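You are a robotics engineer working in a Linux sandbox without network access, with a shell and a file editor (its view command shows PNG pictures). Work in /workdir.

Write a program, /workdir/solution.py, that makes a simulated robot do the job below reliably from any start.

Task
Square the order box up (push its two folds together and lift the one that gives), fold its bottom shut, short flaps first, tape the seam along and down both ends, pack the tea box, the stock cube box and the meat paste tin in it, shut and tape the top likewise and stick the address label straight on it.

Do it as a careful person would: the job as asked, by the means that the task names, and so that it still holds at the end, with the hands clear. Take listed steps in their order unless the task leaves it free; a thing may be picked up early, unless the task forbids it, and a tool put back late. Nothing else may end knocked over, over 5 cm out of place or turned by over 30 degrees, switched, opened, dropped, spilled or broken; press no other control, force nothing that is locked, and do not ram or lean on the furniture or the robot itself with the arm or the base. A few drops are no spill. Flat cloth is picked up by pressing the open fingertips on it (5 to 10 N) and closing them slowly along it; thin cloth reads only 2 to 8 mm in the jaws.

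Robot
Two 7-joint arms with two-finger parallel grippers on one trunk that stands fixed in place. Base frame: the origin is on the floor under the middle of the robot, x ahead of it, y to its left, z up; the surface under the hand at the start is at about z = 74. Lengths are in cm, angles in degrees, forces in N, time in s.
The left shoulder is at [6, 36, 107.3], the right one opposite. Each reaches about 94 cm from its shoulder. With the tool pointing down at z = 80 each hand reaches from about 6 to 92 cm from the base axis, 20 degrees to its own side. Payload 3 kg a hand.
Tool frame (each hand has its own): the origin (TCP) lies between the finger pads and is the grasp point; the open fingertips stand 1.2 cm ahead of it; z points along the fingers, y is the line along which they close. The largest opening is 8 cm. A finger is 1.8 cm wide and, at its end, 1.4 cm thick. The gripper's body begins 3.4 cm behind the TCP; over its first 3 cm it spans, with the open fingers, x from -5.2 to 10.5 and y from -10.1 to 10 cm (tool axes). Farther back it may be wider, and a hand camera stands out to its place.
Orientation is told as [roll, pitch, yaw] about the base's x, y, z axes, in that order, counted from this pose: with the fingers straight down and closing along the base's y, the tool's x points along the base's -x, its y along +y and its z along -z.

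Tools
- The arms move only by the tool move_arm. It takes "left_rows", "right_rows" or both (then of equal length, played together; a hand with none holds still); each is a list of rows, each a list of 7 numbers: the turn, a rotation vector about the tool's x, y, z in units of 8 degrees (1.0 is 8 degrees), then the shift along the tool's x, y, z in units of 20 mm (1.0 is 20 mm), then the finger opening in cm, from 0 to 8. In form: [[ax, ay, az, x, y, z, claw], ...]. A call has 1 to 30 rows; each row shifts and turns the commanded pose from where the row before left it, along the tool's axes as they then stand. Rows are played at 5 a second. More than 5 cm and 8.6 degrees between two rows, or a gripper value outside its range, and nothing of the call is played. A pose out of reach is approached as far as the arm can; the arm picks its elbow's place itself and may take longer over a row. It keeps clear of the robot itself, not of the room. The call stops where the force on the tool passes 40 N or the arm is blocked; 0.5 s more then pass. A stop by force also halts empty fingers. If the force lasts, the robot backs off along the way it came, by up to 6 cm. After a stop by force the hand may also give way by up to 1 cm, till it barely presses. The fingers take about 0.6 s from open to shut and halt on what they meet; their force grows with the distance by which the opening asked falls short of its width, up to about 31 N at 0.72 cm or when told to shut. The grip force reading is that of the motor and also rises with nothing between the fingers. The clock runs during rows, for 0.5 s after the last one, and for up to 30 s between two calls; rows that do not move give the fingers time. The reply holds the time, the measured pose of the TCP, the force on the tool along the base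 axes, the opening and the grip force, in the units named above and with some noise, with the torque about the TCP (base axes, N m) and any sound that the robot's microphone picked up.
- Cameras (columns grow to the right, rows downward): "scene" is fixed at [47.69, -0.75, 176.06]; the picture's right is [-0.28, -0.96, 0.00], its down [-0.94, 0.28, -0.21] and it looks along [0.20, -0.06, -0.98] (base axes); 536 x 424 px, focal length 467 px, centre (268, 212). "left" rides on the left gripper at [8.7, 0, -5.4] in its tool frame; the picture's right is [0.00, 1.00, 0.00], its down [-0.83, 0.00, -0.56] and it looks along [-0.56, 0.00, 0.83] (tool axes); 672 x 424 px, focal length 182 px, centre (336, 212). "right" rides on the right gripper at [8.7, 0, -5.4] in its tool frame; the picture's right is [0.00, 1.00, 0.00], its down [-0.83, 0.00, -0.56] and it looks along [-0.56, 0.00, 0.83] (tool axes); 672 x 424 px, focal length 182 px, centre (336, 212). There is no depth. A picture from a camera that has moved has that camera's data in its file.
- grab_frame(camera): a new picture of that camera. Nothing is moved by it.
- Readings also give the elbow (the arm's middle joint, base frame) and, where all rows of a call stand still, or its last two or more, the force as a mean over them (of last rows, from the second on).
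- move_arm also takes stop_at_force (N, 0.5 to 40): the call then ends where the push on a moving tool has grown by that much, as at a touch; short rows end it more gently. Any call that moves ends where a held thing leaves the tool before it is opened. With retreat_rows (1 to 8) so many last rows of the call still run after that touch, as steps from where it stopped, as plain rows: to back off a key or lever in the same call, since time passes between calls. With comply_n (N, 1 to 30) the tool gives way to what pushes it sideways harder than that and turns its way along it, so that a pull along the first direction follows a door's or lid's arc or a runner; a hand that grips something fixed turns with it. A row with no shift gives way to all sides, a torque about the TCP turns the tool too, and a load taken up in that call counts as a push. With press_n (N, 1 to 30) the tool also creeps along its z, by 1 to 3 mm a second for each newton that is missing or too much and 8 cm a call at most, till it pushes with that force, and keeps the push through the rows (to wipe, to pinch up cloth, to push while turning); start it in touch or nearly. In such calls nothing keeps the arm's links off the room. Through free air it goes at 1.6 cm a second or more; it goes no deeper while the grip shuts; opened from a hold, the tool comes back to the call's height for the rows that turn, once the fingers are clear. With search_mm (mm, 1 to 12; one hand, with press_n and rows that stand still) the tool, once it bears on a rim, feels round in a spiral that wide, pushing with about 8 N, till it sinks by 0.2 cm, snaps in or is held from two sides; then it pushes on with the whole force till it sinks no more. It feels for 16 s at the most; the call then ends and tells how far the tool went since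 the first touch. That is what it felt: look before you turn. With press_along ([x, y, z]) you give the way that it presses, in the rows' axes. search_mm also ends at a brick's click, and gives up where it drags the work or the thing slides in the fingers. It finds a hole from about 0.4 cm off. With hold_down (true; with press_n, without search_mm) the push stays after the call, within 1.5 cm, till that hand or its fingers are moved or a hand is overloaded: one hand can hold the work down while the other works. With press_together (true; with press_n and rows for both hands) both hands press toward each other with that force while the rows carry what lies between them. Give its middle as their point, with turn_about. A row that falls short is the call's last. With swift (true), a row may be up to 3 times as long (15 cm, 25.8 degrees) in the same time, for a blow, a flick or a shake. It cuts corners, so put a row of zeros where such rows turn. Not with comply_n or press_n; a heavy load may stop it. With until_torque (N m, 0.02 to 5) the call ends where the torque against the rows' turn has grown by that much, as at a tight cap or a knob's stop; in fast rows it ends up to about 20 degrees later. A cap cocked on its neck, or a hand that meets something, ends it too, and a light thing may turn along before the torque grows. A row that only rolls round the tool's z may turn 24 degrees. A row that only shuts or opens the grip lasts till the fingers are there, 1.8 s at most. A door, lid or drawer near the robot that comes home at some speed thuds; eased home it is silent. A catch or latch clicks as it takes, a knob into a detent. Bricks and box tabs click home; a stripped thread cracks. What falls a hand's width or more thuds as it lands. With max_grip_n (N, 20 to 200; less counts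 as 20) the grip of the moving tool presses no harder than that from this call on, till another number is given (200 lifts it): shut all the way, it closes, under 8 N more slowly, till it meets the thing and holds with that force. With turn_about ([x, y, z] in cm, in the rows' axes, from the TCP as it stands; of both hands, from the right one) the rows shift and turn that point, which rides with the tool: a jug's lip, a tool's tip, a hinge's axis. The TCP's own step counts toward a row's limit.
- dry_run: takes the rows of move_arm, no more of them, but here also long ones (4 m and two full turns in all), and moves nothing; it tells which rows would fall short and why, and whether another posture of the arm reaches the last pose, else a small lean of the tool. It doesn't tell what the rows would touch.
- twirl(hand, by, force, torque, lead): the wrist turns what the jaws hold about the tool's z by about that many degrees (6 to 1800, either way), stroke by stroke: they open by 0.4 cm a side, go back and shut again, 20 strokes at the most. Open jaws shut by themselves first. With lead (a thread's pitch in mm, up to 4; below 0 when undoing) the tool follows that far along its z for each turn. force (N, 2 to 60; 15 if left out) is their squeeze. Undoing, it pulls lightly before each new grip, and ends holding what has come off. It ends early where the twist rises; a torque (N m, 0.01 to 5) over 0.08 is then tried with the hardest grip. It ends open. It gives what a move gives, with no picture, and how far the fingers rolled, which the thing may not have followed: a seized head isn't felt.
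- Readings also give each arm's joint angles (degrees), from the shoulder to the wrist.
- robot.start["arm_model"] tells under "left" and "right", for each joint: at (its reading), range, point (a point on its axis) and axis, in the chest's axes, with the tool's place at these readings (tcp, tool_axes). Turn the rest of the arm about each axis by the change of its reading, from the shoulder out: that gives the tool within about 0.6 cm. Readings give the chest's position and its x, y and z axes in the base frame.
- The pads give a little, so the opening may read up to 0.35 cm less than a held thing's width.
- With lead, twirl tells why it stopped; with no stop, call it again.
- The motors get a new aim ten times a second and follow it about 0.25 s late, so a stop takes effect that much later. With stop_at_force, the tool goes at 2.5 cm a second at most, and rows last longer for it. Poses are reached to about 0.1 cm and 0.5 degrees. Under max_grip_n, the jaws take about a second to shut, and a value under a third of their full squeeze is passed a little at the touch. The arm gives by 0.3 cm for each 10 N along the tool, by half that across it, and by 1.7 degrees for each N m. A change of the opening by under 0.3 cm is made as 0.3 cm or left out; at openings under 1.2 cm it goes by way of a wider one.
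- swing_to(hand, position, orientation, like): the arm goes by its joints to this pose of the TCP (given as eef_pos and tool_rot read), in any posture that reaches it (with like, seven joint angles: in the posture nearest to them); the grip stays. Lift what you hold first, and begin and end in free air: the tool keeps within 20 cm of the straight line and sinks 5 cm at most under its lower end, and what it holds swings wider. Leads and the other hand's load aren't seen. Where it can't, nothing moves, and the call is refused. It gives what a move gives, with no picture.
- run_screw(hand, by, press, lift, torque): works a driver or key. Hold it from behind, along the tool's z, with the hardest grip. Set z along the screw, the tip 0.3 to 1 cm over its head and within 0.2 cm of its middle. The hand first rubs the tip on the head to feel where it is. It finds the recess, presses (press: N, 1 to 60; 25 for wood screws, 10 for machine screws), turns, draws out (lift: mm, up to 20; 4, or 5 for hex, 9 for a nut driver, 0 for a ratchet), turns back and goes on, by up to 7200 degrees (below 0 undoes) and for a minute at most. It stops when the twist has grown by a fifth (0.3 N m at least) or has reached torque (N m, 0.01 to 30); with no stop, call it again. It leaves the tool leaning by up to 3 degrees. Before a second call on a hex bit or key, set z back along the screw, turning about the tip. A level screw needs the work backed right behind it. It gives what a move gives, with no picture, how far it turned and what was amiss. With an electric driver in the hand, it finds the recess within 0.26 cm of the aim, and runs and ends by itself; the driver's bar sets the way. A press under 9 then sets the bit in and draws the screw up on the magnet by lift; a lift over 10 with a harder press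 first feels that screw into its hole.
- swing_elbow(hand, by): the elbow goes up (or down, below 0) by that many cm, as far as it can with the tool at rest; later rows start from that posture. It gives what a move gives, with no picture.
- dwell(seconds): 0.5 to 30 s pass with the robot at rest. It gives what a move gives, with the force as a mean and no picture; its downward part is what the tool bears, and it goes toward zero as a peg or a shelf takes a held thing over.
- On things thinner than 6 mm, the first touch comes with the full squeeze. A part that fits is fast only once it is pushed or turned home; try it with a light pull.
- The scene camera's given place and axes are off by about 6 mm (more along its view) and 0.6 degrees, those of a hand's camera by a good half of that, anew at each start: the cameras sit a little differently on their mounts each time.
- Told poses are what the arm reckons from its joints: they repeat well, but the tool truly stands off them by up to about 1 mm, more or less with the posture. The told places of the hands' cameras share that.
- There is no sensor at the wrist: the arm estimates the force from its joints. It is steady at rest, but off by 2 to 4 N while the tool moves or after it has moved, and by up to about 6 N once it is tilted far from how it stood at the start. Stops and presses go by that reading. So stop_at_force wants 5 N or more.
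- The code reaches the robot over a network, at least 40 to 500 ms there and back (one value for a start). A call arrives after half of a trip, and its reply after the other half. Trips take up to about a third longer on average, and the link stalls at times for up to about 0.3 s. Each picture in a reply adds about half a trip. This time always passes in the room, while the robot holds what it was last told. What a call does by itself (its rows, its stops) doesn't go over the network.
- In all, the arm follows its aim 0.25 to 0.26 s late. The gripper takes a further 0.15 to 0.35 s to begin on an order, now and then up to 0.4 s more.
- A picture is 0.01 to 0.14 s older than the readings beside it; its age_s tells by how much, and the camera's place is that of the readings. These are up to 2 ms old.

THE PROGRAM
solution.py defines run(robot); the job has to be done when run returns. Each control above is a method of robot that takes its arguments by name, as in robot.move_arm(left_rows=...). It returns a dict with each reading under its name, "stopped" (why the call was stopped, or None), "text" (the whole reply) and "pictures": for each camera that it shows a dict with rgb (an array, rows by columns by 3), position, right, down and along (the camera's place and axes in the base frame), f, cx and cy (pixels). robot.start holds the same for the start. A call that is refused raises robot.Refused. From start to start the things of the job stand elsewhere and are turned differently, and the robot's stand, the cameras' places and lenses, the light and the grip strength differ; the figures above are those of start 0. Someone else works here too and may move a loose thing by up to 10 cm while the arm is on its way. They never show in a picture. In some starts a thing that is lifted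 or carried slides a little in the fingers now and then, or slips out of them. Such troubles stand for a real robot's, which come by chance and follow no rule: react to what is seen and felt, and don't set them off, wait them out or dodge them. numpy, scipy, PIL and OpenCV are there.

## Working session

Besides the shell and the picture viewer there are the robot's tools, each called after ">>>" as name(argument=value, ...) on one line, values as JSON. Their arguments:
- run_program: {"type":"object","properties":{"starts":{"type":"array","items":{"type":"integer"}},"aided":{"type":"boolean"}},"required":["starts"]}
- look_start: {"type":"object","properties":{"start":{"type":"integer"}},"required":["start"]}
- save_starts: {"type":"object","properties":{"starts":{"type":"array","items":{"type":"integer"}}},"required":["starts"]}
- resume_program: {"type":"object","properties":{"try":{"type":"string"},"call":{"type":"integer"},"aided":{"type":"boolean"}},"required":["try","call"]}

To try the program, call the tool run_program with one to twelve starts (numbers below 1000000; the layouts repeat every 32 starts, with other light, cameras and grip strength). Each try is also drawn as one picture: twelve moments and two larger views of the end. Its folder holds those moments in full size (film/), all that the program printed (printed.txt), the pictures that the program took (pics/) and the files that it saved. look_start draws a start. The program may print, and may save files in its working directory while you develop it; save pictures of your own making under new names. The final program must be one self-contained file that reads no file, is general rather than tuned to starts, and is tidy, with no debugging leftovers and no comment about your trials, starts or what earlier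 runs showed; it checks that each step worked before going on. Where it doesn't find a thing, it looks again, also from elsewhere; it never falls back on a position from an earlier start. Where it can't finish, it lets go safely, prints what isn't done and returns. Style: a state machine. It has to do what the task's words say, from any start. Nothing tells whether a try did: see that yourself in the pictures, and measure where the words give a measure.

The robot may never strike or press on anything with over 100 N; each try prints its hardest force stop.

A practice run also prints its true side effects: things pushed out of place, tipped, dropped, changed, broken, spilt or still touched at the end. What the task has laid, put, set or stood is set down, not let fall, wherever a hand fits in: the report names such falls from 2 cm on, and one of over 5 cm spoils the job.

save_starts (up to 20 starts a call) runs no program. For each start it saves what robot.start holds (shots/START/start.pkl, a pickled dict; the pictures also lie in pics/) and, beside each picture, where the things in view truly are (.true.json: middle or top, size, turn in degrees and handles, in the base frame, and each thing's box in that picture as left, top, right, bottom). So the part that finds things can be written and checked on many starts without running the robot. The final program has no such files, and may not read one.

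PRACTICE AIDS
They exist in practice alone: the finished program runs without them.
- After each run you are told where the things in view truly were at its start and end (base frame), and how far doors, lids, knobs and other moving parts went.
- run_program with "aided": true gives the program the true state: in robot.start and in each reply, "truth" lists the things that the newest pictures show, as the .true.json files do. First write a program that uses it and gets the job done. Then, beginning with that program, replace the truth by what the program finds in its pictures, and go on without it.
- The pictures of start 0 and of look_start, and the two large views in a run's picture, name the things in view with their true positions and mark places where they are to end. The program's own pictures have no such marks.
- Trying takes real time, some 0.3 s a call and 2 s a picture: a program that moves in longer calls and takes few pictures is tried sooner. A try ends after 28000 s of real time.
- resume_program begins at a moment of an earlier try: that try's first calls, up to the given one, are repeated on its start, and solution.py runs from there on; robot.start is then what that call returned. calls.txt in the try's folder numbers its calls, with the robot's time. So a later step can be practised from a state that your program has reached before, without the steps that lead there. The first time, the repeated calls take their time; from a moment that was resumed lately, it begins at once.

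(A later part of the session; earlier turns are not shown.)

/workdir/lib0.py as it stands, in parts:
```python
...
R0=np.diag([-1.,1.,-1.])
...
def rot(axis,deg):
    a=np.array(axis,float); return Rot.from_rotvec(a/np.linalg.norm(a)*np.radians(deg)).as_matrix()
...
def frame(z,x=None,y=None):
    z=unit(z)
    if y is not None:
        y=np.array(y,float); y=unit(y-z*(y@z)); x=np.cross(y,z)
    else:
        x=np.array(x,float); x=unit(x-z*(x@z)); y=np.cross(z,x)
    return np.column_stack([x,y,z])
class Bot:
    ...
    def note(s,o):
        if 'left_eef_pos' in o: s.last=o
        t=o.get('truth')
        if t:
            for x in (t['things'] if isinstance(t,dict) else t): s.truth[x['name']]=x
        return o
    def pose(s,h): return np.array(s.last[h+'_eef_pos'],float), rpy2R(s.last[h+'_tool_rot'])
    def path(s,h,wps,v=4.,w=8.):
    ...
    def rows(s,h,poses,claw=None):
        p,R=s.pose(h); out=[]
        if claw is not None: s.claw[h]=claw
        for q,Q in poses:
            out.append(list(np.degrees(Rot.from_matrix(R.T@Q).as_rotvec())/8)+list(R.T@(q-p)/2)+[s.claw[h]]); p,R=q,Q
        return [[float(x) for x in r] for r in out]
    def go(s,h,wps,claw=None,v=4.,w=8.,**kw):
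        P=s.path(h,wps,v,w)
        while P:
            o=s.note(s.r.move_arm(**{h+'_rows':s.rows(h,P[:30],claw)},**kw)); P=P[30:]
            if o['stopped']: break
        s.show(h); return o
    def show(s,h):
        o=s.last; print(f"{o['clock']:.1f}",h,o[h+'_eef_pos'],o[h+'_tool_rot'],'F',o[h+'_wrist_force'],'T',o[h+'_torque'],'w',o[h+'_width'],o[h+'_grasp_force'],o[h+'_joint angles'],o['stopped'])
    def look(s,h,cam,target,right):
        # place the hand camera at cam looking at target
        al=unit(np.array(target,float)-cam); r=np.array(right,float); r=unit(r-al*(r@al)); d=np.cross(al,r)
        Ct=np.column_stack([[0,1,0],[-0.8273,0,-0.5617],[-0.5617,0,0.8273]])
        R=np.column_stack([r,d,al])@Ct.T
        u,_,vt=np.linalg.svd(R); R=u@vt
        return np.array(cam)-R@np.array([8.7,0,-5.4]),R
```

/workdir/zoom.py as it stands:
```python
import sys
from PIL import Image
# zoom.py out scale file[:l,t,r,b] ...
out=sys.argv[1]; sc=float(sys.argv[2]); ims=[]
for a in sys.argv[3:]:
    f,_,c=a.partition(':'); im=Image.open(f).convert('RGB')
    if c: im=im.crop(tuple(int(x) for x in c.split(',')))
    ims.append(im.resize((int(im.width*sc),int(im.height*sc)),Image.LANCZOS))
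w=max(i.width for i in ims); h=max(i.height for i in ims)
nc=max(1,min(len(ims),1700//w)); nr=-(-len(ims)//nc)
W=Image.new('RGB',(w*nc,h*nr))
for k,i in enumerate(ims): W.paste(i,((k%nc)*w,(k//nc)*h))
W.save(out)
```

View /workdir/v/a.png

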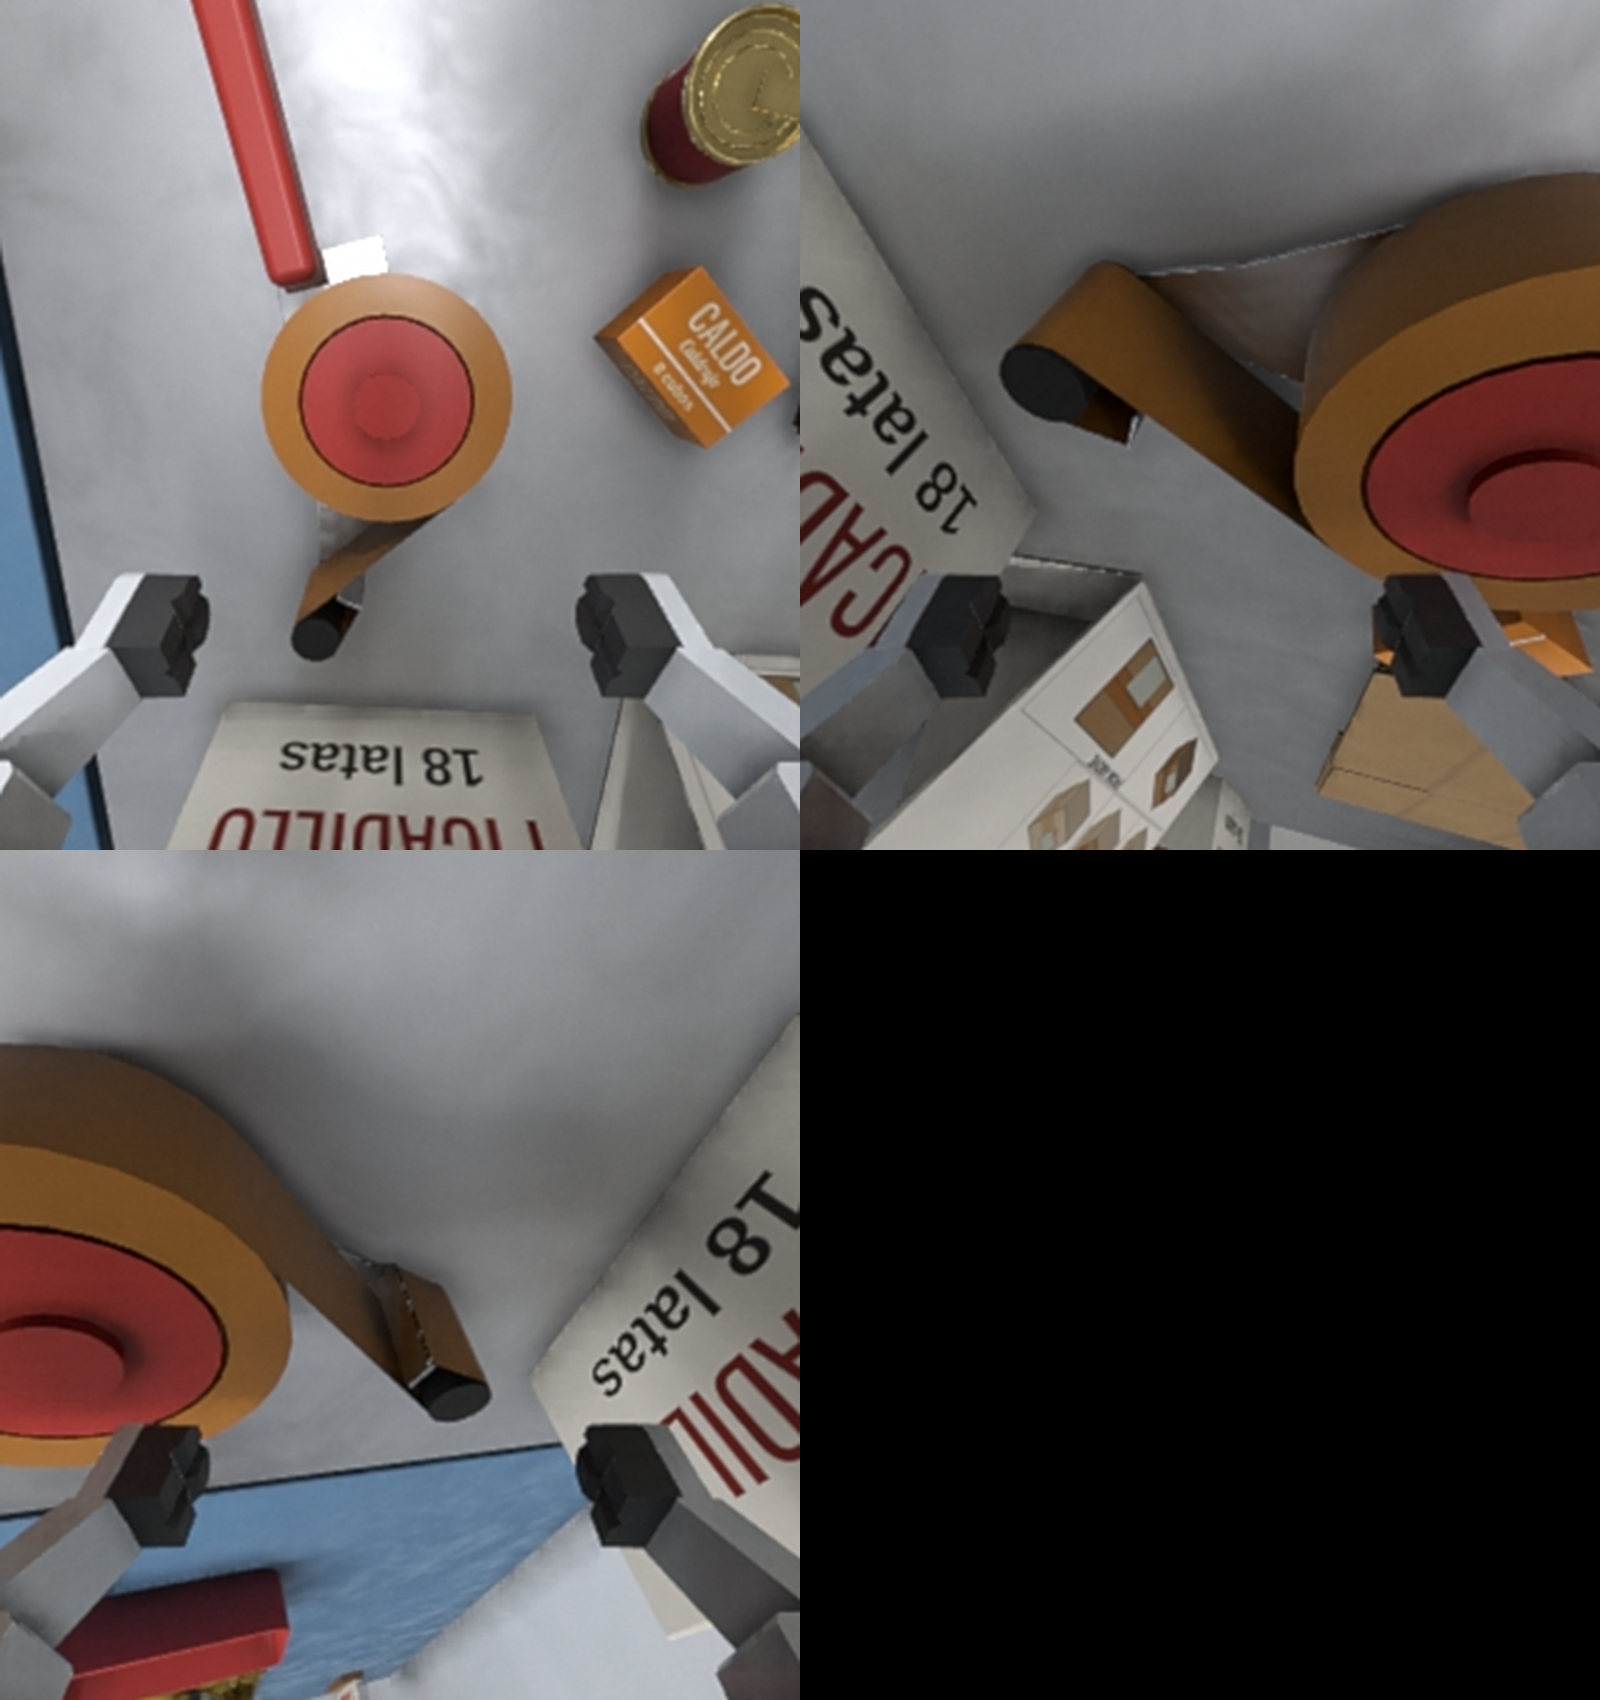

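View /workdir/v/b.png

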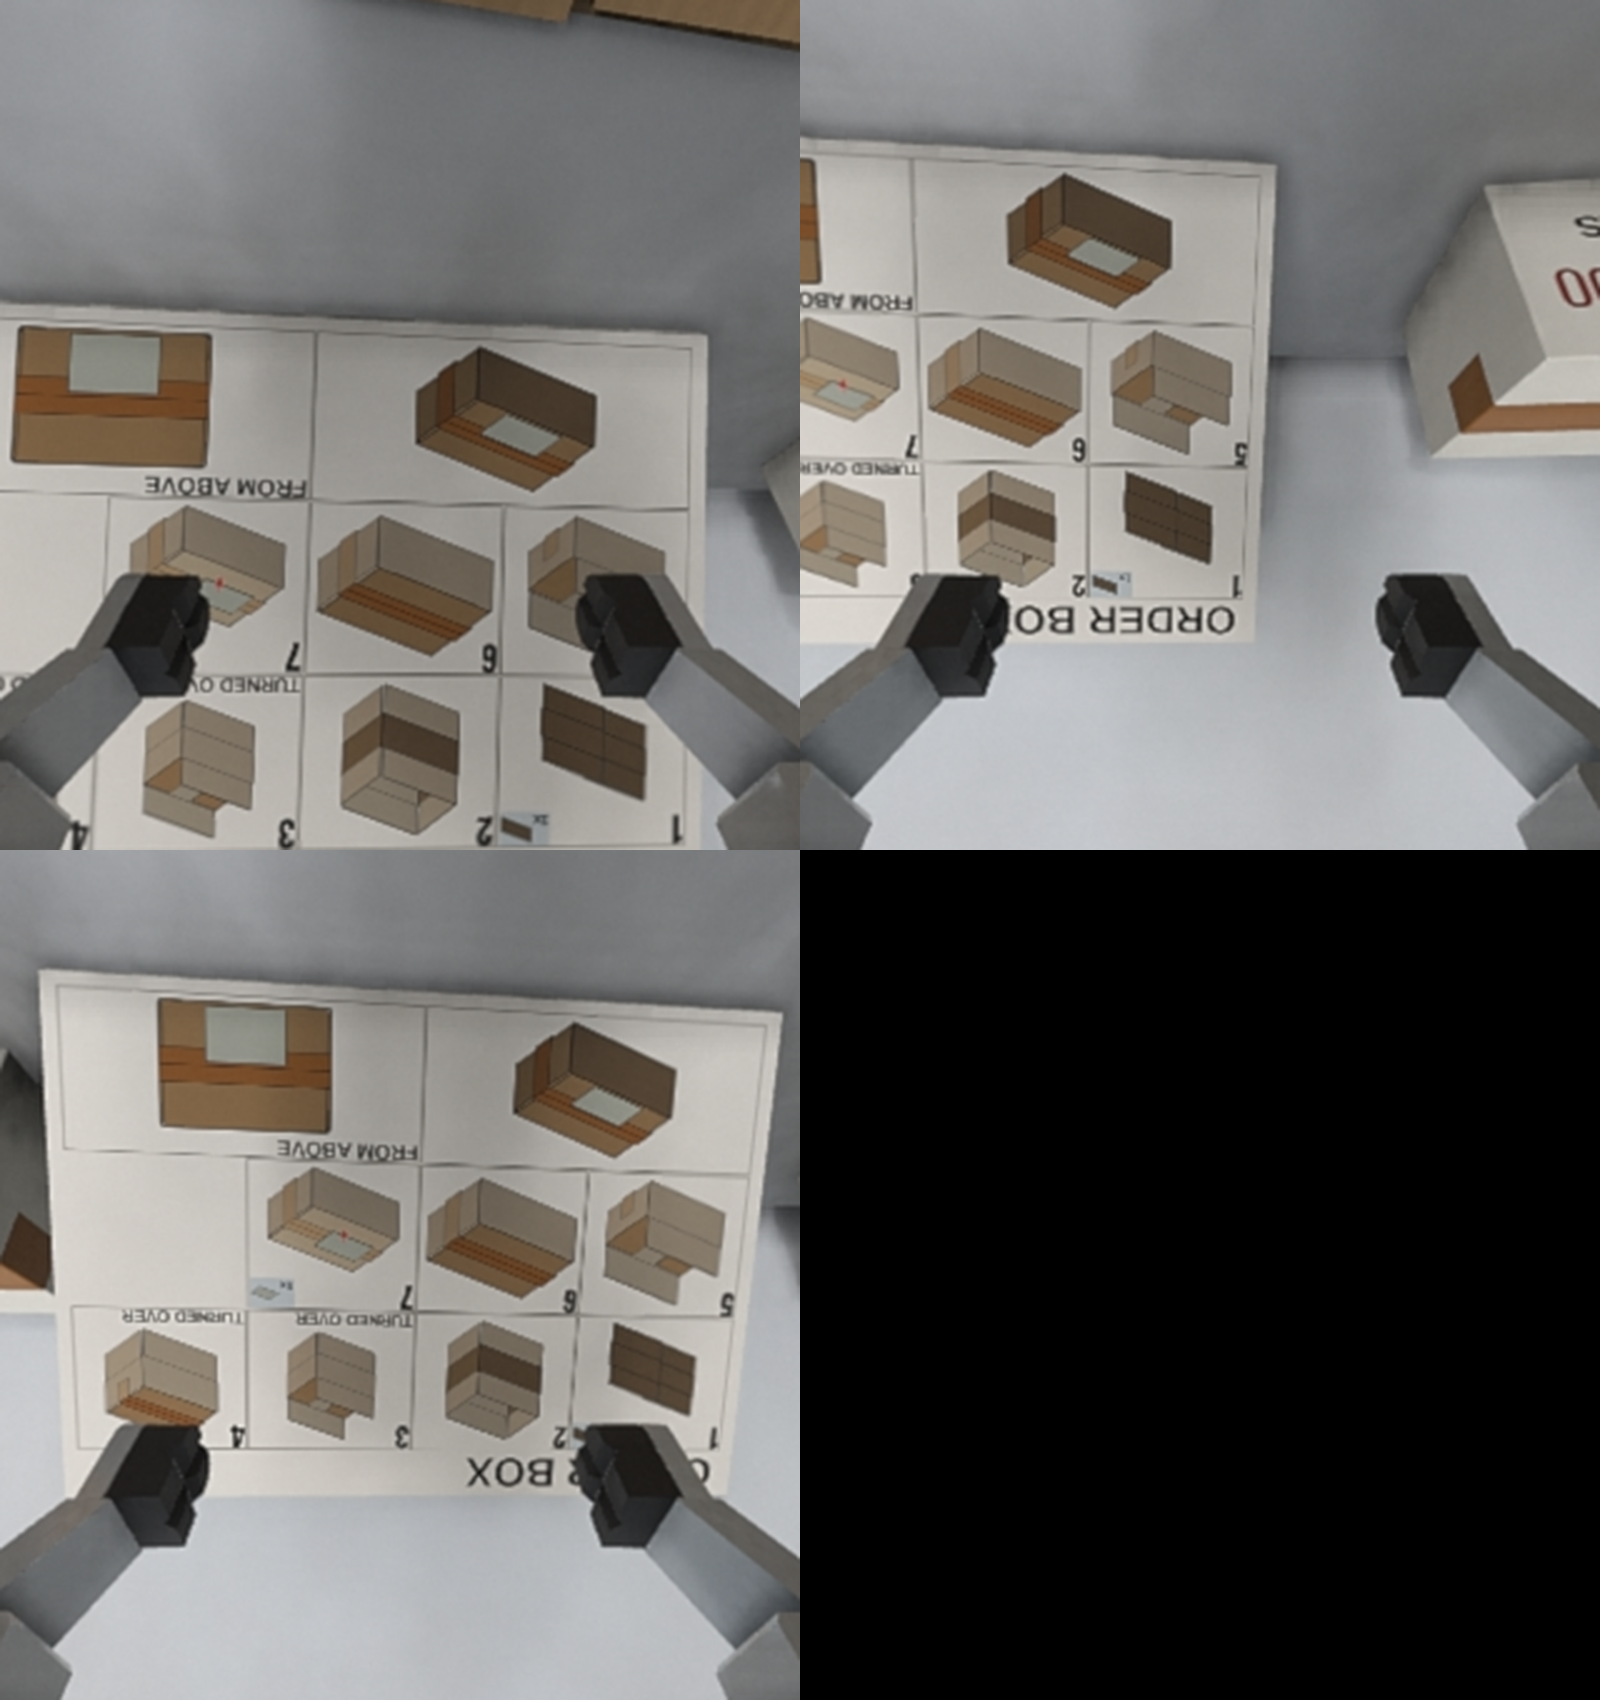

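```bash
cd /workdir; cat lib0.py > solution.py; cat >> solution.py <<'E'
def run(robot):
    b=Bot(robot)
    def shot(h,cam,t,r):
        b.go(h,[b.look(h,cam,t,r)]); robot.grab_frame(camera=h)
    b.go('left',[([60,12,105],R0)],claw=0)
    p,R=b.look('right',np.array([60,-14,111.]),[60,12,111],[-1,0,0])
    b.go('right',[([60,-25,108],rot([0,0,1],90)@R0),(p,R)]); robot.grab_frame(camera='right')
    b.go('left',[([60,12,105],rot([0,0,1],90)@R0)],claw=8); robot.grab_frame(camera='right')
    b.go('left',[([60,16,105],R0),([60,16,105],rot([0,0,1],-90)@R0)],claw=4); robot.grab_frame(camera='right')
    b.go('left',[([60,8,111],rot([1,0,0],-90)@rot([0,0,1],-90)@R0)],claw=8); robot.grab_frame(camera='right')
E
cat > /workdir/pl.sh <<'E'
ls runs/$1*/pics | grep png | tr '\n' ' '
E
```

```text
(no output)
```

>>> run_program(starts=[2])

```text
start 2: the program ran to its end; ended at 18 s after 9 calls; force stops 0; side effects: none; picture: runs/005_start2/film.png
truly, at the start (base frame, cm): order box middle [66.0, 3.9, 74.2], turned -78.0 degrees; tea box middle [62.3, 26.2, 76.0], turned -25.0 degrees; order box inside top [61.6, 3.0, 82.8], turned -78.0 degrees; stock cube box middle [71.2, -34.9, 75.4], turned -179.0 degrees; meat paste tin middle [55.9, -30.9, 75.9], turned -151.0 degrees; address label middle [80.3, 27.4, 81.5], turned -104.0 degrees; order box left wall middle [65.3, 7.3, 74.9], turned to 2.0 degrees (shut 90.0, open 0.0); order box left bottom flap middle [56.5, 5.5, 74.9], turned to 0.0 degrees (shut 90.0, open 0.0); order box left top flap middle [74.1, 9.1, 74.9], turned to 0.0 degrees (shut 90.0, open 0.0); order box back bottom flap middle [60.2, -14.7, 75.2], turned to 0.0 degrees (shut 90.0, open 0.0); order box right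 bottom flap middle [61.3, -18.0, 74.5], turned to -0.0 degrees (shut 90.0, open 0.0); label feeder middle [82.8, 26.7, 77.7], turned -104.0 degrees; order box back wall middle [69.4, -12.8, 75.2], turned to 178.0 degrees (shut 90.0, open 0.0); order box front bottom flap middle [56.8, 2.0, 74.2], turned to 0.0 degrees (shut 90.0, open 0.0); order box right wall middle [70.1, -16.2, 74.5], turned to 2.0 degrees (shut 90.0, open 0.0); order box front top flap middle [75.2, 5.7, 74.2], turned to 0.0 degrees (shut 90.0, open 0.0)
truly, at the end (base frame, cm): order box middle [66.0, 3.9, 74.2], turned -78.0 degrees; tea box middle [62.3, 26.2, 76.0], turned -25.0 degrees; order box inside top [61.6, 3.0, 82.8], turned -78.0 degrees; stock cube box middle [71.2, -34.9, 75.4], turned -179.0 degrees; meat paste tin middle [55.9, -30.9, 75.9], turned -151.0 degrees; address label middle [80.3, 27.4, 81.5], turned -104.0 degrees; order box left bottom flap middle [56.5, 5.5, 74.9], turned to 0.0 degrees (shut 90.0, open 0.0); order box left wall middle [65.3, 7.3, 74.9], turned to 2.0 degrees (shut 90.0, open 0.0); order box front bottom flap middle [56.8, 2.0, 74.2], turned to 0.0 degrees (shut 90.0, open 0.0); order box left top flap middle [74.1, 9.1, 74.9], turned to 0.0 degrees (shut 90.0, open 0.0); order box front top flap middle [75.2, 5.7, 74.2], turned to 0.0 degrees (shut 90.0, open 0.0); order box back bottom flap middle [60.2, -14.7, 75.2], turned to 0.0 degrees (shut 90.0, open 0.0); order box back wall middle [69.4, -12.8, 75.2], turned to 178.0 degrees (shut 90.0, open 0.0); order box right bottom flap middle [61.3, -18.0, 74.5], turned to -0.0 degrees (shut 90.0, open 0.0); order box right wall middle [70.1, -16.2, 74.5], turned to 2.0 degrees (shut 90.0,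 open 0.0); label feeder middle [82.8, 26.7, 77.7], turned -104.0 degrees
truly, parts that move: order box left wall turns from 90 (shut) to 0 (open) degrees: 2 at the start, 2 to 2 on the way, 2 at the end; order box left bottom flap turns from 90 (shut) to 0 (open) degrees: 0 at the start, 0 to 0 on the way, 0 at the end; order box left top flap turns from 90 (shut) to 0 (open) degrees: 0 at the start, 0 to 0 on the way, 0 at the end; order box back bottom flap turns from 90 (shut) to 0 (open) degrees: 0 at the start, 0 to 0 on the way, 0 at the end; order box right bottom flap turns from 90 (shut) to 0 (open) degrees: -0 at the start, -0 to -0 on the way, -0 at the end; order box back wall turns from 90 (shut) to 0 (open) degrees: 178 at the start, 178 to 178 on the way, 178 at the end; order box front bottom flap turns from 90 (shut) to 0 (open) degrees: 0 at the start, 0 to 0 on the way, 0 at the end; order box right wall turns from 90 (shut) to 0 (open) degrees: 2 at the start, 2 to 2 on the way, 2 at the end
1.2 left [59.98, 11.99, 104.96] [0.2, 0.0, 0.2] F [1.4, 0.1, -0.4] T [-0.14, 0.34, 0.0] w 0.0 25.0 [15.8, 8.6, 8.7, 110.9, -1.7, 60.7, 25.3] None
5.8 right [60.04, -4.63, 115.23] [0.1, -56.1, 89.8] F [2.7, -0.8, 0.1] T [-0.3, 0.45, 0.03] w 8.0 0.1 [10.6, 3.2, 8.3, 113.5, 63.8, 60.4, -103.8] None
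9.0 left [59.98, 12.01, 104.96] [0.1, -0.1, 89.9] F [0.1, -0.7, 1.9] T [0.18, 0.19, -0.13] w 8.0 0.1 [20.7, 8.5, 3.4, 111.0, -0.6, 60.7, 114.3] None
14.6 left [60.0, 16.01, 104.98] [0.0, -0.3, -90.2] F [0.8, 0.1, -0.1] T [-0.01, -0.01, -0.18] w 3.98 0.1 [9.9, 6.0, 10.7, 114.4, -0.9, 59.7, -69.3] None
17.7 left [60.06, 8.06, 111.05] [55.2, -90.0, -145.1] F [0.8, 0.7, -0.2] T [-0.18, 0.04, -0.28] w 8.0 0.1 [-2.1, 11.2, 11.4, 121.2, 94.6, 81.7, -132.8] None
```

```bash
cd /workdir; P=$(ls -d runs/* | tail -1)/pics; F=$(ls $P/*_right.png | tail -n +2 | sed 's/$/:186,40,486,320/'); echo $F; python3 zoom.py v/a.png 2.7 $F
```

```text
runs/005_start2/pics/004_right.png:186,40,486,320 runs/005_start2/pics/006_right.png:186,40,486,320 runs/005_start2/pics/009_right.png:186,40,486,320 runs/005_start2/pics/011_right.png:186,40,486,320
```

View /workdir/v/a.png

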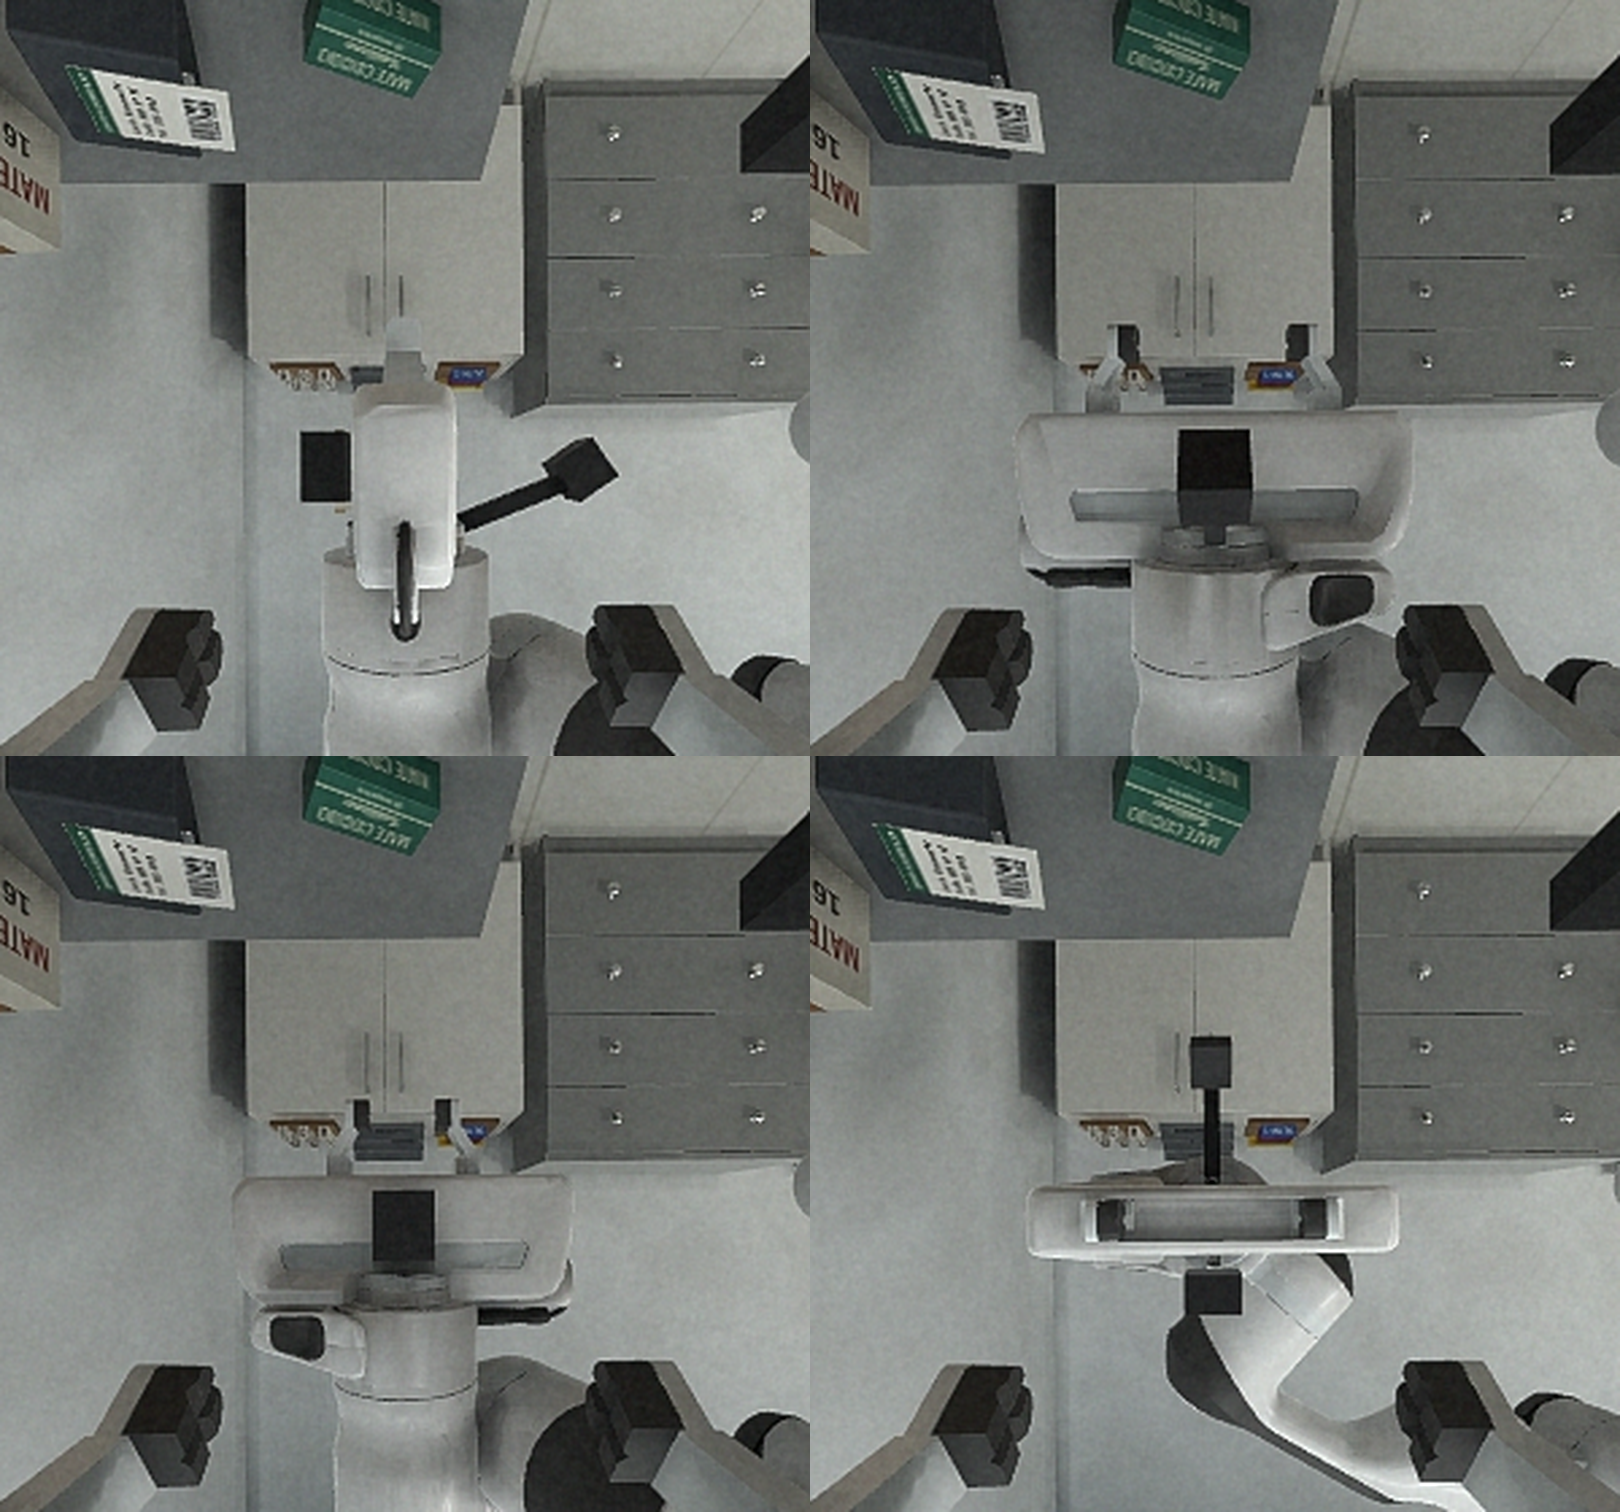

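```bash
cd /workdir; cat >> lib0.py <<'E'
    def both(s,L,Rr,**kw):
        n=max(len(L),len(Rr)); L=L+[L[-1]]*(n-len(L)); Rr=Rr+[Rr[-1]]*(n-len(Rr))
        while L:
            o=s.note(s.r.move_arm(left_rows=s.rows('left',L[:30]),right_rows=s.rows('right',Rr[:30]),**kw)); L=L[30:]; Rr=Rr[30:]
            if o['stopped']: break
        s.show('left'); s.show('right'); return o
    def pic(s,c): return s.note(s.r.grab_frame(camera=c))['pictures'][c]
    def state(s):
        T=s.truth; o=''
        for n,t in sorted(T.items()):
            if 'now' in t: o+=''.join(w[0] for w in n.split()[2:])+f"{t['now']:.0f} "
        t=T.get('order box')
        print('   ',o,t and (t['centre'],t['yaw'],t['tilt']))
E
sed -i 's/def show(s,h):/def show(s,h):\n        o=s.last; print(f"{o[\x27clock\x27]:.1f}",h[0],np.round(o[h+"_eef_pos"],1).tolist(),"F",o[h+"_wrist_force"],"w",o[h+"_width"],o["stopped"] or ""); return/' lib0.py
cat lib0.py > solution.py; cat >> solution.py <<'E'
Z=np.array([0,0,1.])
def run(robot):
    b=Bot(robot)
    t=b.truth['order box']; a=np.radians(t['yaw']+90); u=np.array([np.cos(a),np.sin(a),0]); v=np.cross(Z,u)
    c=np.array(t['centre']); c[2]=74
    A=c+12*v; B=c-12*v+.35*Z; C=c-29*v
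    RL=frame(-Z,x=v); RR=frame(-Z,x=-v)
    b.claw={'left':4,'right':4}
    b.both(b.path('left',[(A+1.5*v+20*Z,RL),(A+1.5*v+1.4*Z,RL)]),b.path('right',[(C-1.5*v+20*Z,RR),(C-1.5*v+1.4*Z,RR)]))
    b.pic('scene'); b.pic('right'); b.state()
    b.go('left',[(A+0.9*v+1.4*Z,RL)],v=.3); b.state()
    b.go('right',[(C+1*v+1.4*Z,RR)],v=.3,stop_at_force=8); b.state()
    p,_=b.pose('right'); 
    r=-(p-B)@v-.9
    print('r',r)
    for a0,a1 in [(2,8),(8,15),(15,25),(25,35),(35,45)]:
        P=[]
        for an in np.linspace(a0,a1,8)[1:]:
            th=np.radians(an); Q=rot(u,-min(an,30))@RR
            P.append((B-v*r*np.cos(th)+Z*(r*np.sin(th)-.9)-Q@np.array([-.9,0,1.2]),Q))
        b.go('right',P); b.state()
    b.pic('scene'); b.pic('right'); b.state()
E
```

```text
(no output)
```

>>> run_program(starts=[2], aided=true)

```text
start 2: the program ran to its end; ended at 18 s after 12 calls; force stops 0; side effects: none; picture: runs/006_start2/film.png
truly, at the start (base frame, cm): order box middle [66.0, 3.9, 74.2], turned -78.0 degrees; tea box middle [62.3, 26.2, 76.0], turned -25.0 degrees; order box inside top [61.6, 3.0, 82.8], turned -78.0 degrees; stock cube box middle [71.2, -34.9, 75.4], turned -179.0 degrees; meat paste tin middle [55.9, -30.9, 75.9], turned -151.0 degrees; address label middle [80.3, 27.4, 81.5], turned -104.0 degrees; order box left wall middle [65.3, 7.3, 74.9], turned to 2.0 degrees (shut 90.0, open 0.0); order box left bottom flap middle [56.5, 5.5, 74.9], turned to 0.0 degrees (shut 90.0, open 0.0); order box left top flap middle [74.1, 9.1, 74.9], turned to 0.0 degrees (shut 90.0, open 0.0); order box back bottom flap middle [60.2, -14.7, 75.2], turned to 0.0 degrees (shut 90.0, open 0.0); order box right bottom flap middle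 [61.3, -18.0, 74.5], turned to -0.0 degrees (shut 90.0, open 0.0); label feeder middle [82.8, 26.7, 77.7], turned -104.0 degrees; order box back wall middle [69.4, -12.8, 75.2], turned to 178.0 degrees (shut 90.0, open 0.0); order box front bottom flap middle [56.8, 2.0, 74.2], turned to 0.0 degrees (shut 90.0, open 0.0); order box right wall middle [70.1, -16.2, 74.5], turned to 2.0 degrees (shut 90.0, open 0.0); order box front top flap middle [75.2, 5.7, 74.2], turned to 0.0 degrees (shut 90.0, open 0.0)
truly, at the end (base frame, cm): order box middle [66.0, 4.1, 74.2], turned -78.0 degrees; tea box middle [62.3, 26.2, 76.0], turned -25.0 degrees; order box inside top [61.6, 3.2, 82.8], turned -78.0 degrees; stock cube box middle [71.2, -34.9, 75.4], turned -179.0 degrees; meat paste tin middle [55.9, -30.9, 75.9], turned -151.0 degrees; address label middle [80.3, 27.4, 81.5], turned -104.0 degrees; order box left wall middle [65.3, 7.6, 74.9], turned to 2.0 degrees (shut 90.0, open 0.0); order box left bottom flap middle [56.5, 5.7, 74.9], turned to 0.0 degrees (shut 90.0, open 0.0); order box left top flap middle [74.1, 9.4, 74.9], turned to 0.0 degrees (shut 90.0, open 0.0); order box back wall middle [69.5, -12.5, 75.2], turned to 178.0 degrees (shut 90.0, open 0.0); order box right bottom flap middle [61.4, -17.8, 74.5], turned to -0.1 degrees (shut 90.0, open 0.0); order box front bottom flap middle [56.8, 2.2, 74.2], turned to 0.0 degrees (shut 90.0, open 0.0); order box front top flap middle [75.2, 6.1, 74.2], turned to 0.0 degrees (shut 90.0, open 0.0); order box back bottom flap middle [60.3, -14.4, 75.2], turned to 0.0 degrees (shut 90.0, open 0.0); order box back top flap middle [78.7, -10.6, 75.2], turned to 0.0 degrees (shut 90.0, open 0.0); label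 feeder middle [82.8, 26.7, 77.7], turned -104.0 degrees
truly, parts that move: order box left wall turns from 90 (shut) to 0 (open) degrees: 2 at the start, 2 to 2 on the way, 2 at the end; order box left bottom flap turns from 90 (shut) to 0 (open) degrees: 0 at the start, 0 to 0 on the way, 0 at the end; order box left top flap turns from 90 (shut) to 0 (open) degrees: 0 at the start, 0 to 0 on the way, 0 at the end; order box back bottom flap turns from 90 (shut) to 0 (open) degrees: 0 at the start, 0 to 0 on the way, 0 at the end; order box right bottom flap turns from 90 (shut) to 0 (open) degrees: -0 at the start, -0.1 to -0 on the way, -0.1 at the end; order box back wall turns from 90 (shut) to 0 (open) degrees: 178 at the start, 178 to 178 on the way, 178 at the end; order box front bottom flap turns from 90 (shut) to 0 (open) degrees: 0 at the start, 0 to 0 on the way, 0 at the end; order box right wall turns from 90 (shut) to 0 (open) degrees: 2 at the start, 2 to 2 on the way, 2 at the end
4.3 l [63.2, 17.2, 75.4] F [0.7, -0.9, 0.5] w 4.02 
4.3 r [72.3, -25.8, 75.3] F [1.6, -0.6, 2.4] w 4.02 
    bbf0 btf0 bw178 fbf0 ftf0 lbf0 ltf0 lw2 rbf-0 rtf-0 rw2  ([66.0, 3.9, 74.2], -78.0, 0)
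5.8 l [63.4, 16.5, 75.4] F [0.6, -0.1, 0.6] w 4.02 
    bbf0 btf0 bw178 fbf0 ftf0 lbf0 ltf0 lw2 rbf-0 rtf-0 rw2  ([66.0, 3.9, 74.2], -78.0, 0)
7.6 r [72.2, -25.1, 75.4] F [0.8, -0.9, 1.9] w 4.02 stopped in row 6 (right hand): the force on the tool changed by as much as was asked; the commanded pose now lies on the row's line, as far along as the tool got
    bbf0 btf0 bw178 fbf0 ftf0 lbf0 ltf0 lw2 rbf-0 rtf-0 rw2  ([66.0, 4.2, 74.2], -78.0, 0)
r 16.76865850564062
9.6 r [72.1, -24.7, 77.1] F [0.4, -1.4, 1.2] w 4.02 
    bbf0 btf0 bw178 fbf-0 ftf0 lbf0 ltf0 lw2 rbf-0 rtf-0 rw2  ([66.0, 4.2, 74.2], -78.0, 0)
11.6 r [72.0, -24.3, 79.3] F [-0.2, -0.2, -0.6] w 4.02 
    bbf0 btf0 bw178 fbf0 ftf0 lbf0 ltf0 lw2 rbf-0 rtf-0 rw2  ([66.0, 4.1, 74.2], -78.0, 0)
13.6 r [71.7, -22.9, 81.9] F [-0.7, -2.0, 0.8] w 4.02 
    bbf0 btf0 bw178 fbf0 ftf0 lbf0 ltf0 lw2 rbf-0 rtf-0 rw2  ([66.0, 4.1, 74.2], -78.0, 0)
15.6 r [71.4, -21.5, 84.6] F [1.5, -2.4, -0.7] w 4.02 
    bbf0 btf0 bw178 fbf0 ftf0 lbf0 ltf0 lw2 rbf-0 rtf-0 rw2  ([66.0, 4.1, 74.2], -78.0, 0)
17.6 r [71.0, -19.7, 86.8] F [1.9, -3.0, 0.0] w 4.02 
    bbf0 btf0 bw178 fbf0 ftf0 lbf0 ltf0 lw2 rbf-0 rtf-0 rw2  ([66.0, 4.1, 74.2], -78.0, 0)
    bbf0 btf0 bw178 fbf0 ftf0 lbf0 ltf0 lw2 rbf-0 rtf-0 rw2  ([66.0, 4.1, 74.2], -78.0, 0)
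```

```bash
cd /workdir; sed -i 's/o\["stopped"\] or ""/(o["stopped"] or "")[:70]/' lib0.py; cat lib0.py > solution.py; cat >> solution.py <<'E'
Z=np.array([0,0,1.])
def run(robot):
    b=Bot(robot)
    t=b.truth['order box']; a=np.radians(t['yaw']+90); u=np.array([np.cos(a),np.sin(a),0]); v=np.cross(Z,u)
    c=np.array(t['centre']); c[2]=74
    A=c+12*v; B=c-12*v+.35*Z; C=c-29*v
    RL=frame(-Z,x=v); RR=frame(-Z,x=-v)
    b.claw={'left':4,'right':4}
    b.both(b.path('left',[(A+1.5*v+20*Z,RL),(A+1.5*v+1.4*Z,RL)]),b.path('right',[(C-1.5*v+20*Z,RR),(C-1.5*v+1.4*Z,RR)]))
    b.pic('scene'); b.pic('right')
    b.go('left',[(A+0.9*v+1.4*Z,RL)],v=.3)
    b.go('right',[(C+1*v+1.4*Z,RR)],v=.3,stop_at_force=8)
    p,_=b.pose('right'); 
    r=-(p-B)@v-.9-.4
    b.go('right',[(p+.4*v,RR)],v=.1); b.state()
    print('r',r)
    for a0,a1 in [(0,4),(4,10),(10,20),(20,30),(30,45)]:
        P=[]
        for an in np.linspace(a0,a1,8)[1:]:
            th=np.radians(an); Q=rot(u,-min(an,30)*0)@RR
            P.append((B-v*r*np.cos(th)+Z*(r*np.sin(th)-.15)-Q@np.array([-.9,0,1.2]),Q))
        b.go('right',P); b.state()
        if a1 in(10,30): b.pic('scene'); b.pic('right')
    b.pic('scene'); b.pic('right'); b.state()
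E
```

```text
(no output)
```

>>> run_program(starts=[2], aided=true)

```text
start 2: the program ran to its end; ended at 20 s after 17 calls; force stops 0; side effects: order box right is still touched; order box left is still touched; picture: runs/007_start2/film.png
truly, at the start (base frame, cm): order box middle [66.0, 3.9, 74.2], turned -78.0 degrees; tea box middle [62.3, 26.2, 76.0], turned -25.0 degrees; order box inside top [61.6, 3.0, 82.8], turned -78.0 degrees; stock cube box middle [71.2, -34.9, 75.4], turned -179.0 degrees; meat paste tin middle [55.9, -30.9, 75.9], turned -151.0 degrees; address label middle [80.3, 27.4, 81.5], turned -104.0 degrees; order box left wall middle [65.3, 7.3, 74.9], turned to 2.0 degrees (shut 90.0, open 0.0); order box left bottom flap middle [56.5, 5.5, 74.9], turned to 0.0 degrees (shut 90.0, open 0.0); order box left top flap middle [74.1, 9.1, 74.9], turned to 0.0 degrees (shut 90.0, open 0.0); order box back bottom flap middle [60.2, -14.7, 75.2], turned to 0.0 degrees (shut 90.0, open 0.0); order box right bottom flap middle [61.3, -18.0, 74.5], turned to -0.0 degrees (shut 90.0, open 0.0); label feeder middle [82.8, 26.7, 77.7], turned -104.0 degrees; order box back wall middle [69.4, -12.8, 75.2], turned to 178.0 degrees (shut 90.0, open 0.0); order box front bottom flap middle [56.8, 2.0, 74.2], turned to 0.0 degrees (shut 90.0, open 0.0); order box right wall middle [70.1, -16.2, 74.5], turned to 2.0 degrees (shut 90.0, open 0.0); order box front top flap middle [75.2, 5.7, 74.2], turned to 0.0 degrees (shut 90.0, open 0.0)
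truly, at the end (base frame, cm): order box middle [66.1, 4.4, 74.2], turned -78.0 degrees; tea box middle [62.3, 26.2, 76.0], turned -25.0 degrees; order box inside top [61.7, 3.4, 82.8], turned -78.0 degrees; stock cube box middle [71.2, -34.9, 75.4], turned -179.0 degrees; meat paste tin middle [55.9, -30.9, 75.9], turned -151.0 degrees; address label middle [80.3, 27.4, 81.5], turned -104.0 degrees; order box left wall middle [64.7, 10.6, 80.7], turned to 47.2 degrees (shut 90.0, open 0.0); order box right wall middle [69.8, -13.2, 80.5], turned to 47.2 degrees (shut 90.0, open 0.0); order box left top flap middle [73.5, 12.5, 80.7], turned to -0.0 degrees (shut 90.0, open 0.0); order box left bottom flap middle [55.9, 8.7, 80.7], turned to -0.0 degrees (shut 90.0, open 0.0); order box right bottom flap middle [61.0, -15.0, 80.5], turned to -0.0 degrees (shut 90.0, open 0.0); order box back wall middle [68.5, -6.9, 87.0], turned to 132.8 degrees (shut 90.0, open 0.0); order box right top flap middle [78.6, -11.3, 80.5], turned to -0.0 degrees (shut 90.0, open 0.0); order box back bottom flap middle [59.3, -8.9, 87.0], turned to 0.0 degrees (shut 90.0, open 0.0); order box front top flap middle [75.2, 6.3, 74.2], turned to 0.0 degrees (shut 90.0, open 0.0); order box front bottom flap middle [56.9, 2.4, 74.2], turned to 0.2 degrees (shut 90.0, open 0.0)
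truly, parts that move: order box left wall turns from 90 (shut) to 0 (open) degrees: 2 at the start, 2 to 47.2 on the way, 47.2 at the end; order box left bottom flap turns from 90 (shut) to 0 (open) degrees: 0 at the start, 0 to 0 on the way, -0 at the end; order box left top flap turns from 90 (shut) to 0 (open) degrees: 0 at the start, 0 to 0 on the way, -0 at the end; order box back bottom flap turns from 90 (shut) to 0 (open) degrees: 0 at the start, 0 to 0 on the way, 0 at the end; order box right bottom flap turns from 90 (shut) to 0 (open) degrees: -0 at the start, -0 to -0 on the way, -0 at the end; order box back wall turns from 90 (shut) to 0 (open) degrees: 178 at the start, 132.8 to 178 on the way, 132.8 at the end; order box front bottom flap turns from 90 (shut) to 0 (open) degrees: 0 at the start, 0 to 0.2 on the way, 0.2 at the end; order box right wall turns from 90 (shut) to 0 (open) degrees: 2 at the start, 2 to 47.2 on the way, 47.2 at the end
4.2 l [63.1, 17.2, 75.4] F [0.8, -0.4, 0.5] w 4.02 
4.2 r [72.4, -25.8, 75.5] F [1.3, -1.2, 2.7] w 4.02 
5.7 l [63.4, 16.5, 75.4] F [0.9, 0.0, 0.3] w 4.02 
7.5 r [72.2, -25.1, 75.4] F [0.8, -1.3, 2.1] w 4.02 stopped in row 6 (right hand): the force on the tool changed by as muc
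9.1 r [72.2, -24.9, 75.4] F [2.1, -5.8, 2.9] w 3.98 
    bbf0 btf0 bw178 fbf0 ftf0 lbf0 ltf0 lw2 rbf-0 rtf-0 rw2  ([65.9, 4.3, 74.2], -78.0, 0)
r 16.34909555362594
11.1 r [72.0, -24.8, 76.5] F [1.8, -6.4, -0.8] w 3.98 
    bbf0 btf0 bw178 fbf0 ftf0 lbf0 ltf0 lw2 rbf-0 rtf-0 rw2  ([65.9, 4.5, 74.5], -78.0, 1)
13.1 r [72.1, -24.6, 78.2] F [2.4, -8.5, 0.6] w 3.98 
    bbf0 btf0 bw178 fbf0 ftf0 lbf0 ltf0 lw2 rbf-0 rtf-0 rw2  ([65.9, 4.5, 75.0], -78.0, 4)
15.4 r [71.9, -24.1, 81.1] F [6.6, -16.1, 0.5] w 3.98 
    bbf0 btf0 bw178 fbf0 ftf0 lbf0 ltf0 lw2 rbf-0 rtf-0 rw2  ([65.9, 4.8, 75.8], -78.0, 8)
17.4 r [71.6, -22.2, 83.8] F [4.0, -12.2, 4.6] w 4.02 
    bbf0 btf0 bw147 fbf0 ftf0 lbf-0 ltf-0 lw33 rbf-0 rtf-0 rw33  ([66.1, 4.6, 74.2], -78.0, 0)
19.7 r [71.0, -19.9, 87.0] F [2.3, -7.8, 4.2] w 4.02 
    bbf0 btf0 bw133 fbf0 ftf0 lbf-0 ltf-0 lw47 rbf-0 rtf-0 rw47  ([66.1, 4.4, 74.2], -78.0, 0)
    bbf0 btf0 bw133 fbf0 ftf0 lbf-0 ltf-0 lw47 rbf-0 rtf-0 rw47  ([66.1, 4.4, 74.2], -78.0, 0)
```

```bash
cd /workdir; cat lib0.py > solution.py; cat >> solution.py <<'E'
Z=np.array([0,0,1.])
def run(robot):
    b=Bot(robot); b.pic('scene')
    t=b.truth['order box']; a=np.radians(t['yaw']+90); u=np.array([np.cos(a),np.sin(a),0]); v=np.cross(Z,u)
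    b.claw={'left':4,'right':4}
    b.note(robot.dwell(seconds=1)); b.show('left'); b.show('right'); b.state()
    p,R=b.pose('right')
    for k in range(1,6):
        b.go('right',[(p-v*k*.5,R)],v=.25); b.state()
    b.go('right',[(p-v*8,R)]); b.state()
    for k in range(3):
        b.note(robot.dwell(seconds=5)); b.state()
    b.pic('scene')
E
P=runs/007_start2/pics; python3 zoom.py v/a.png 1.5 $(ls $P/*scene.png | tail -2)
```

```text
(no output)
```

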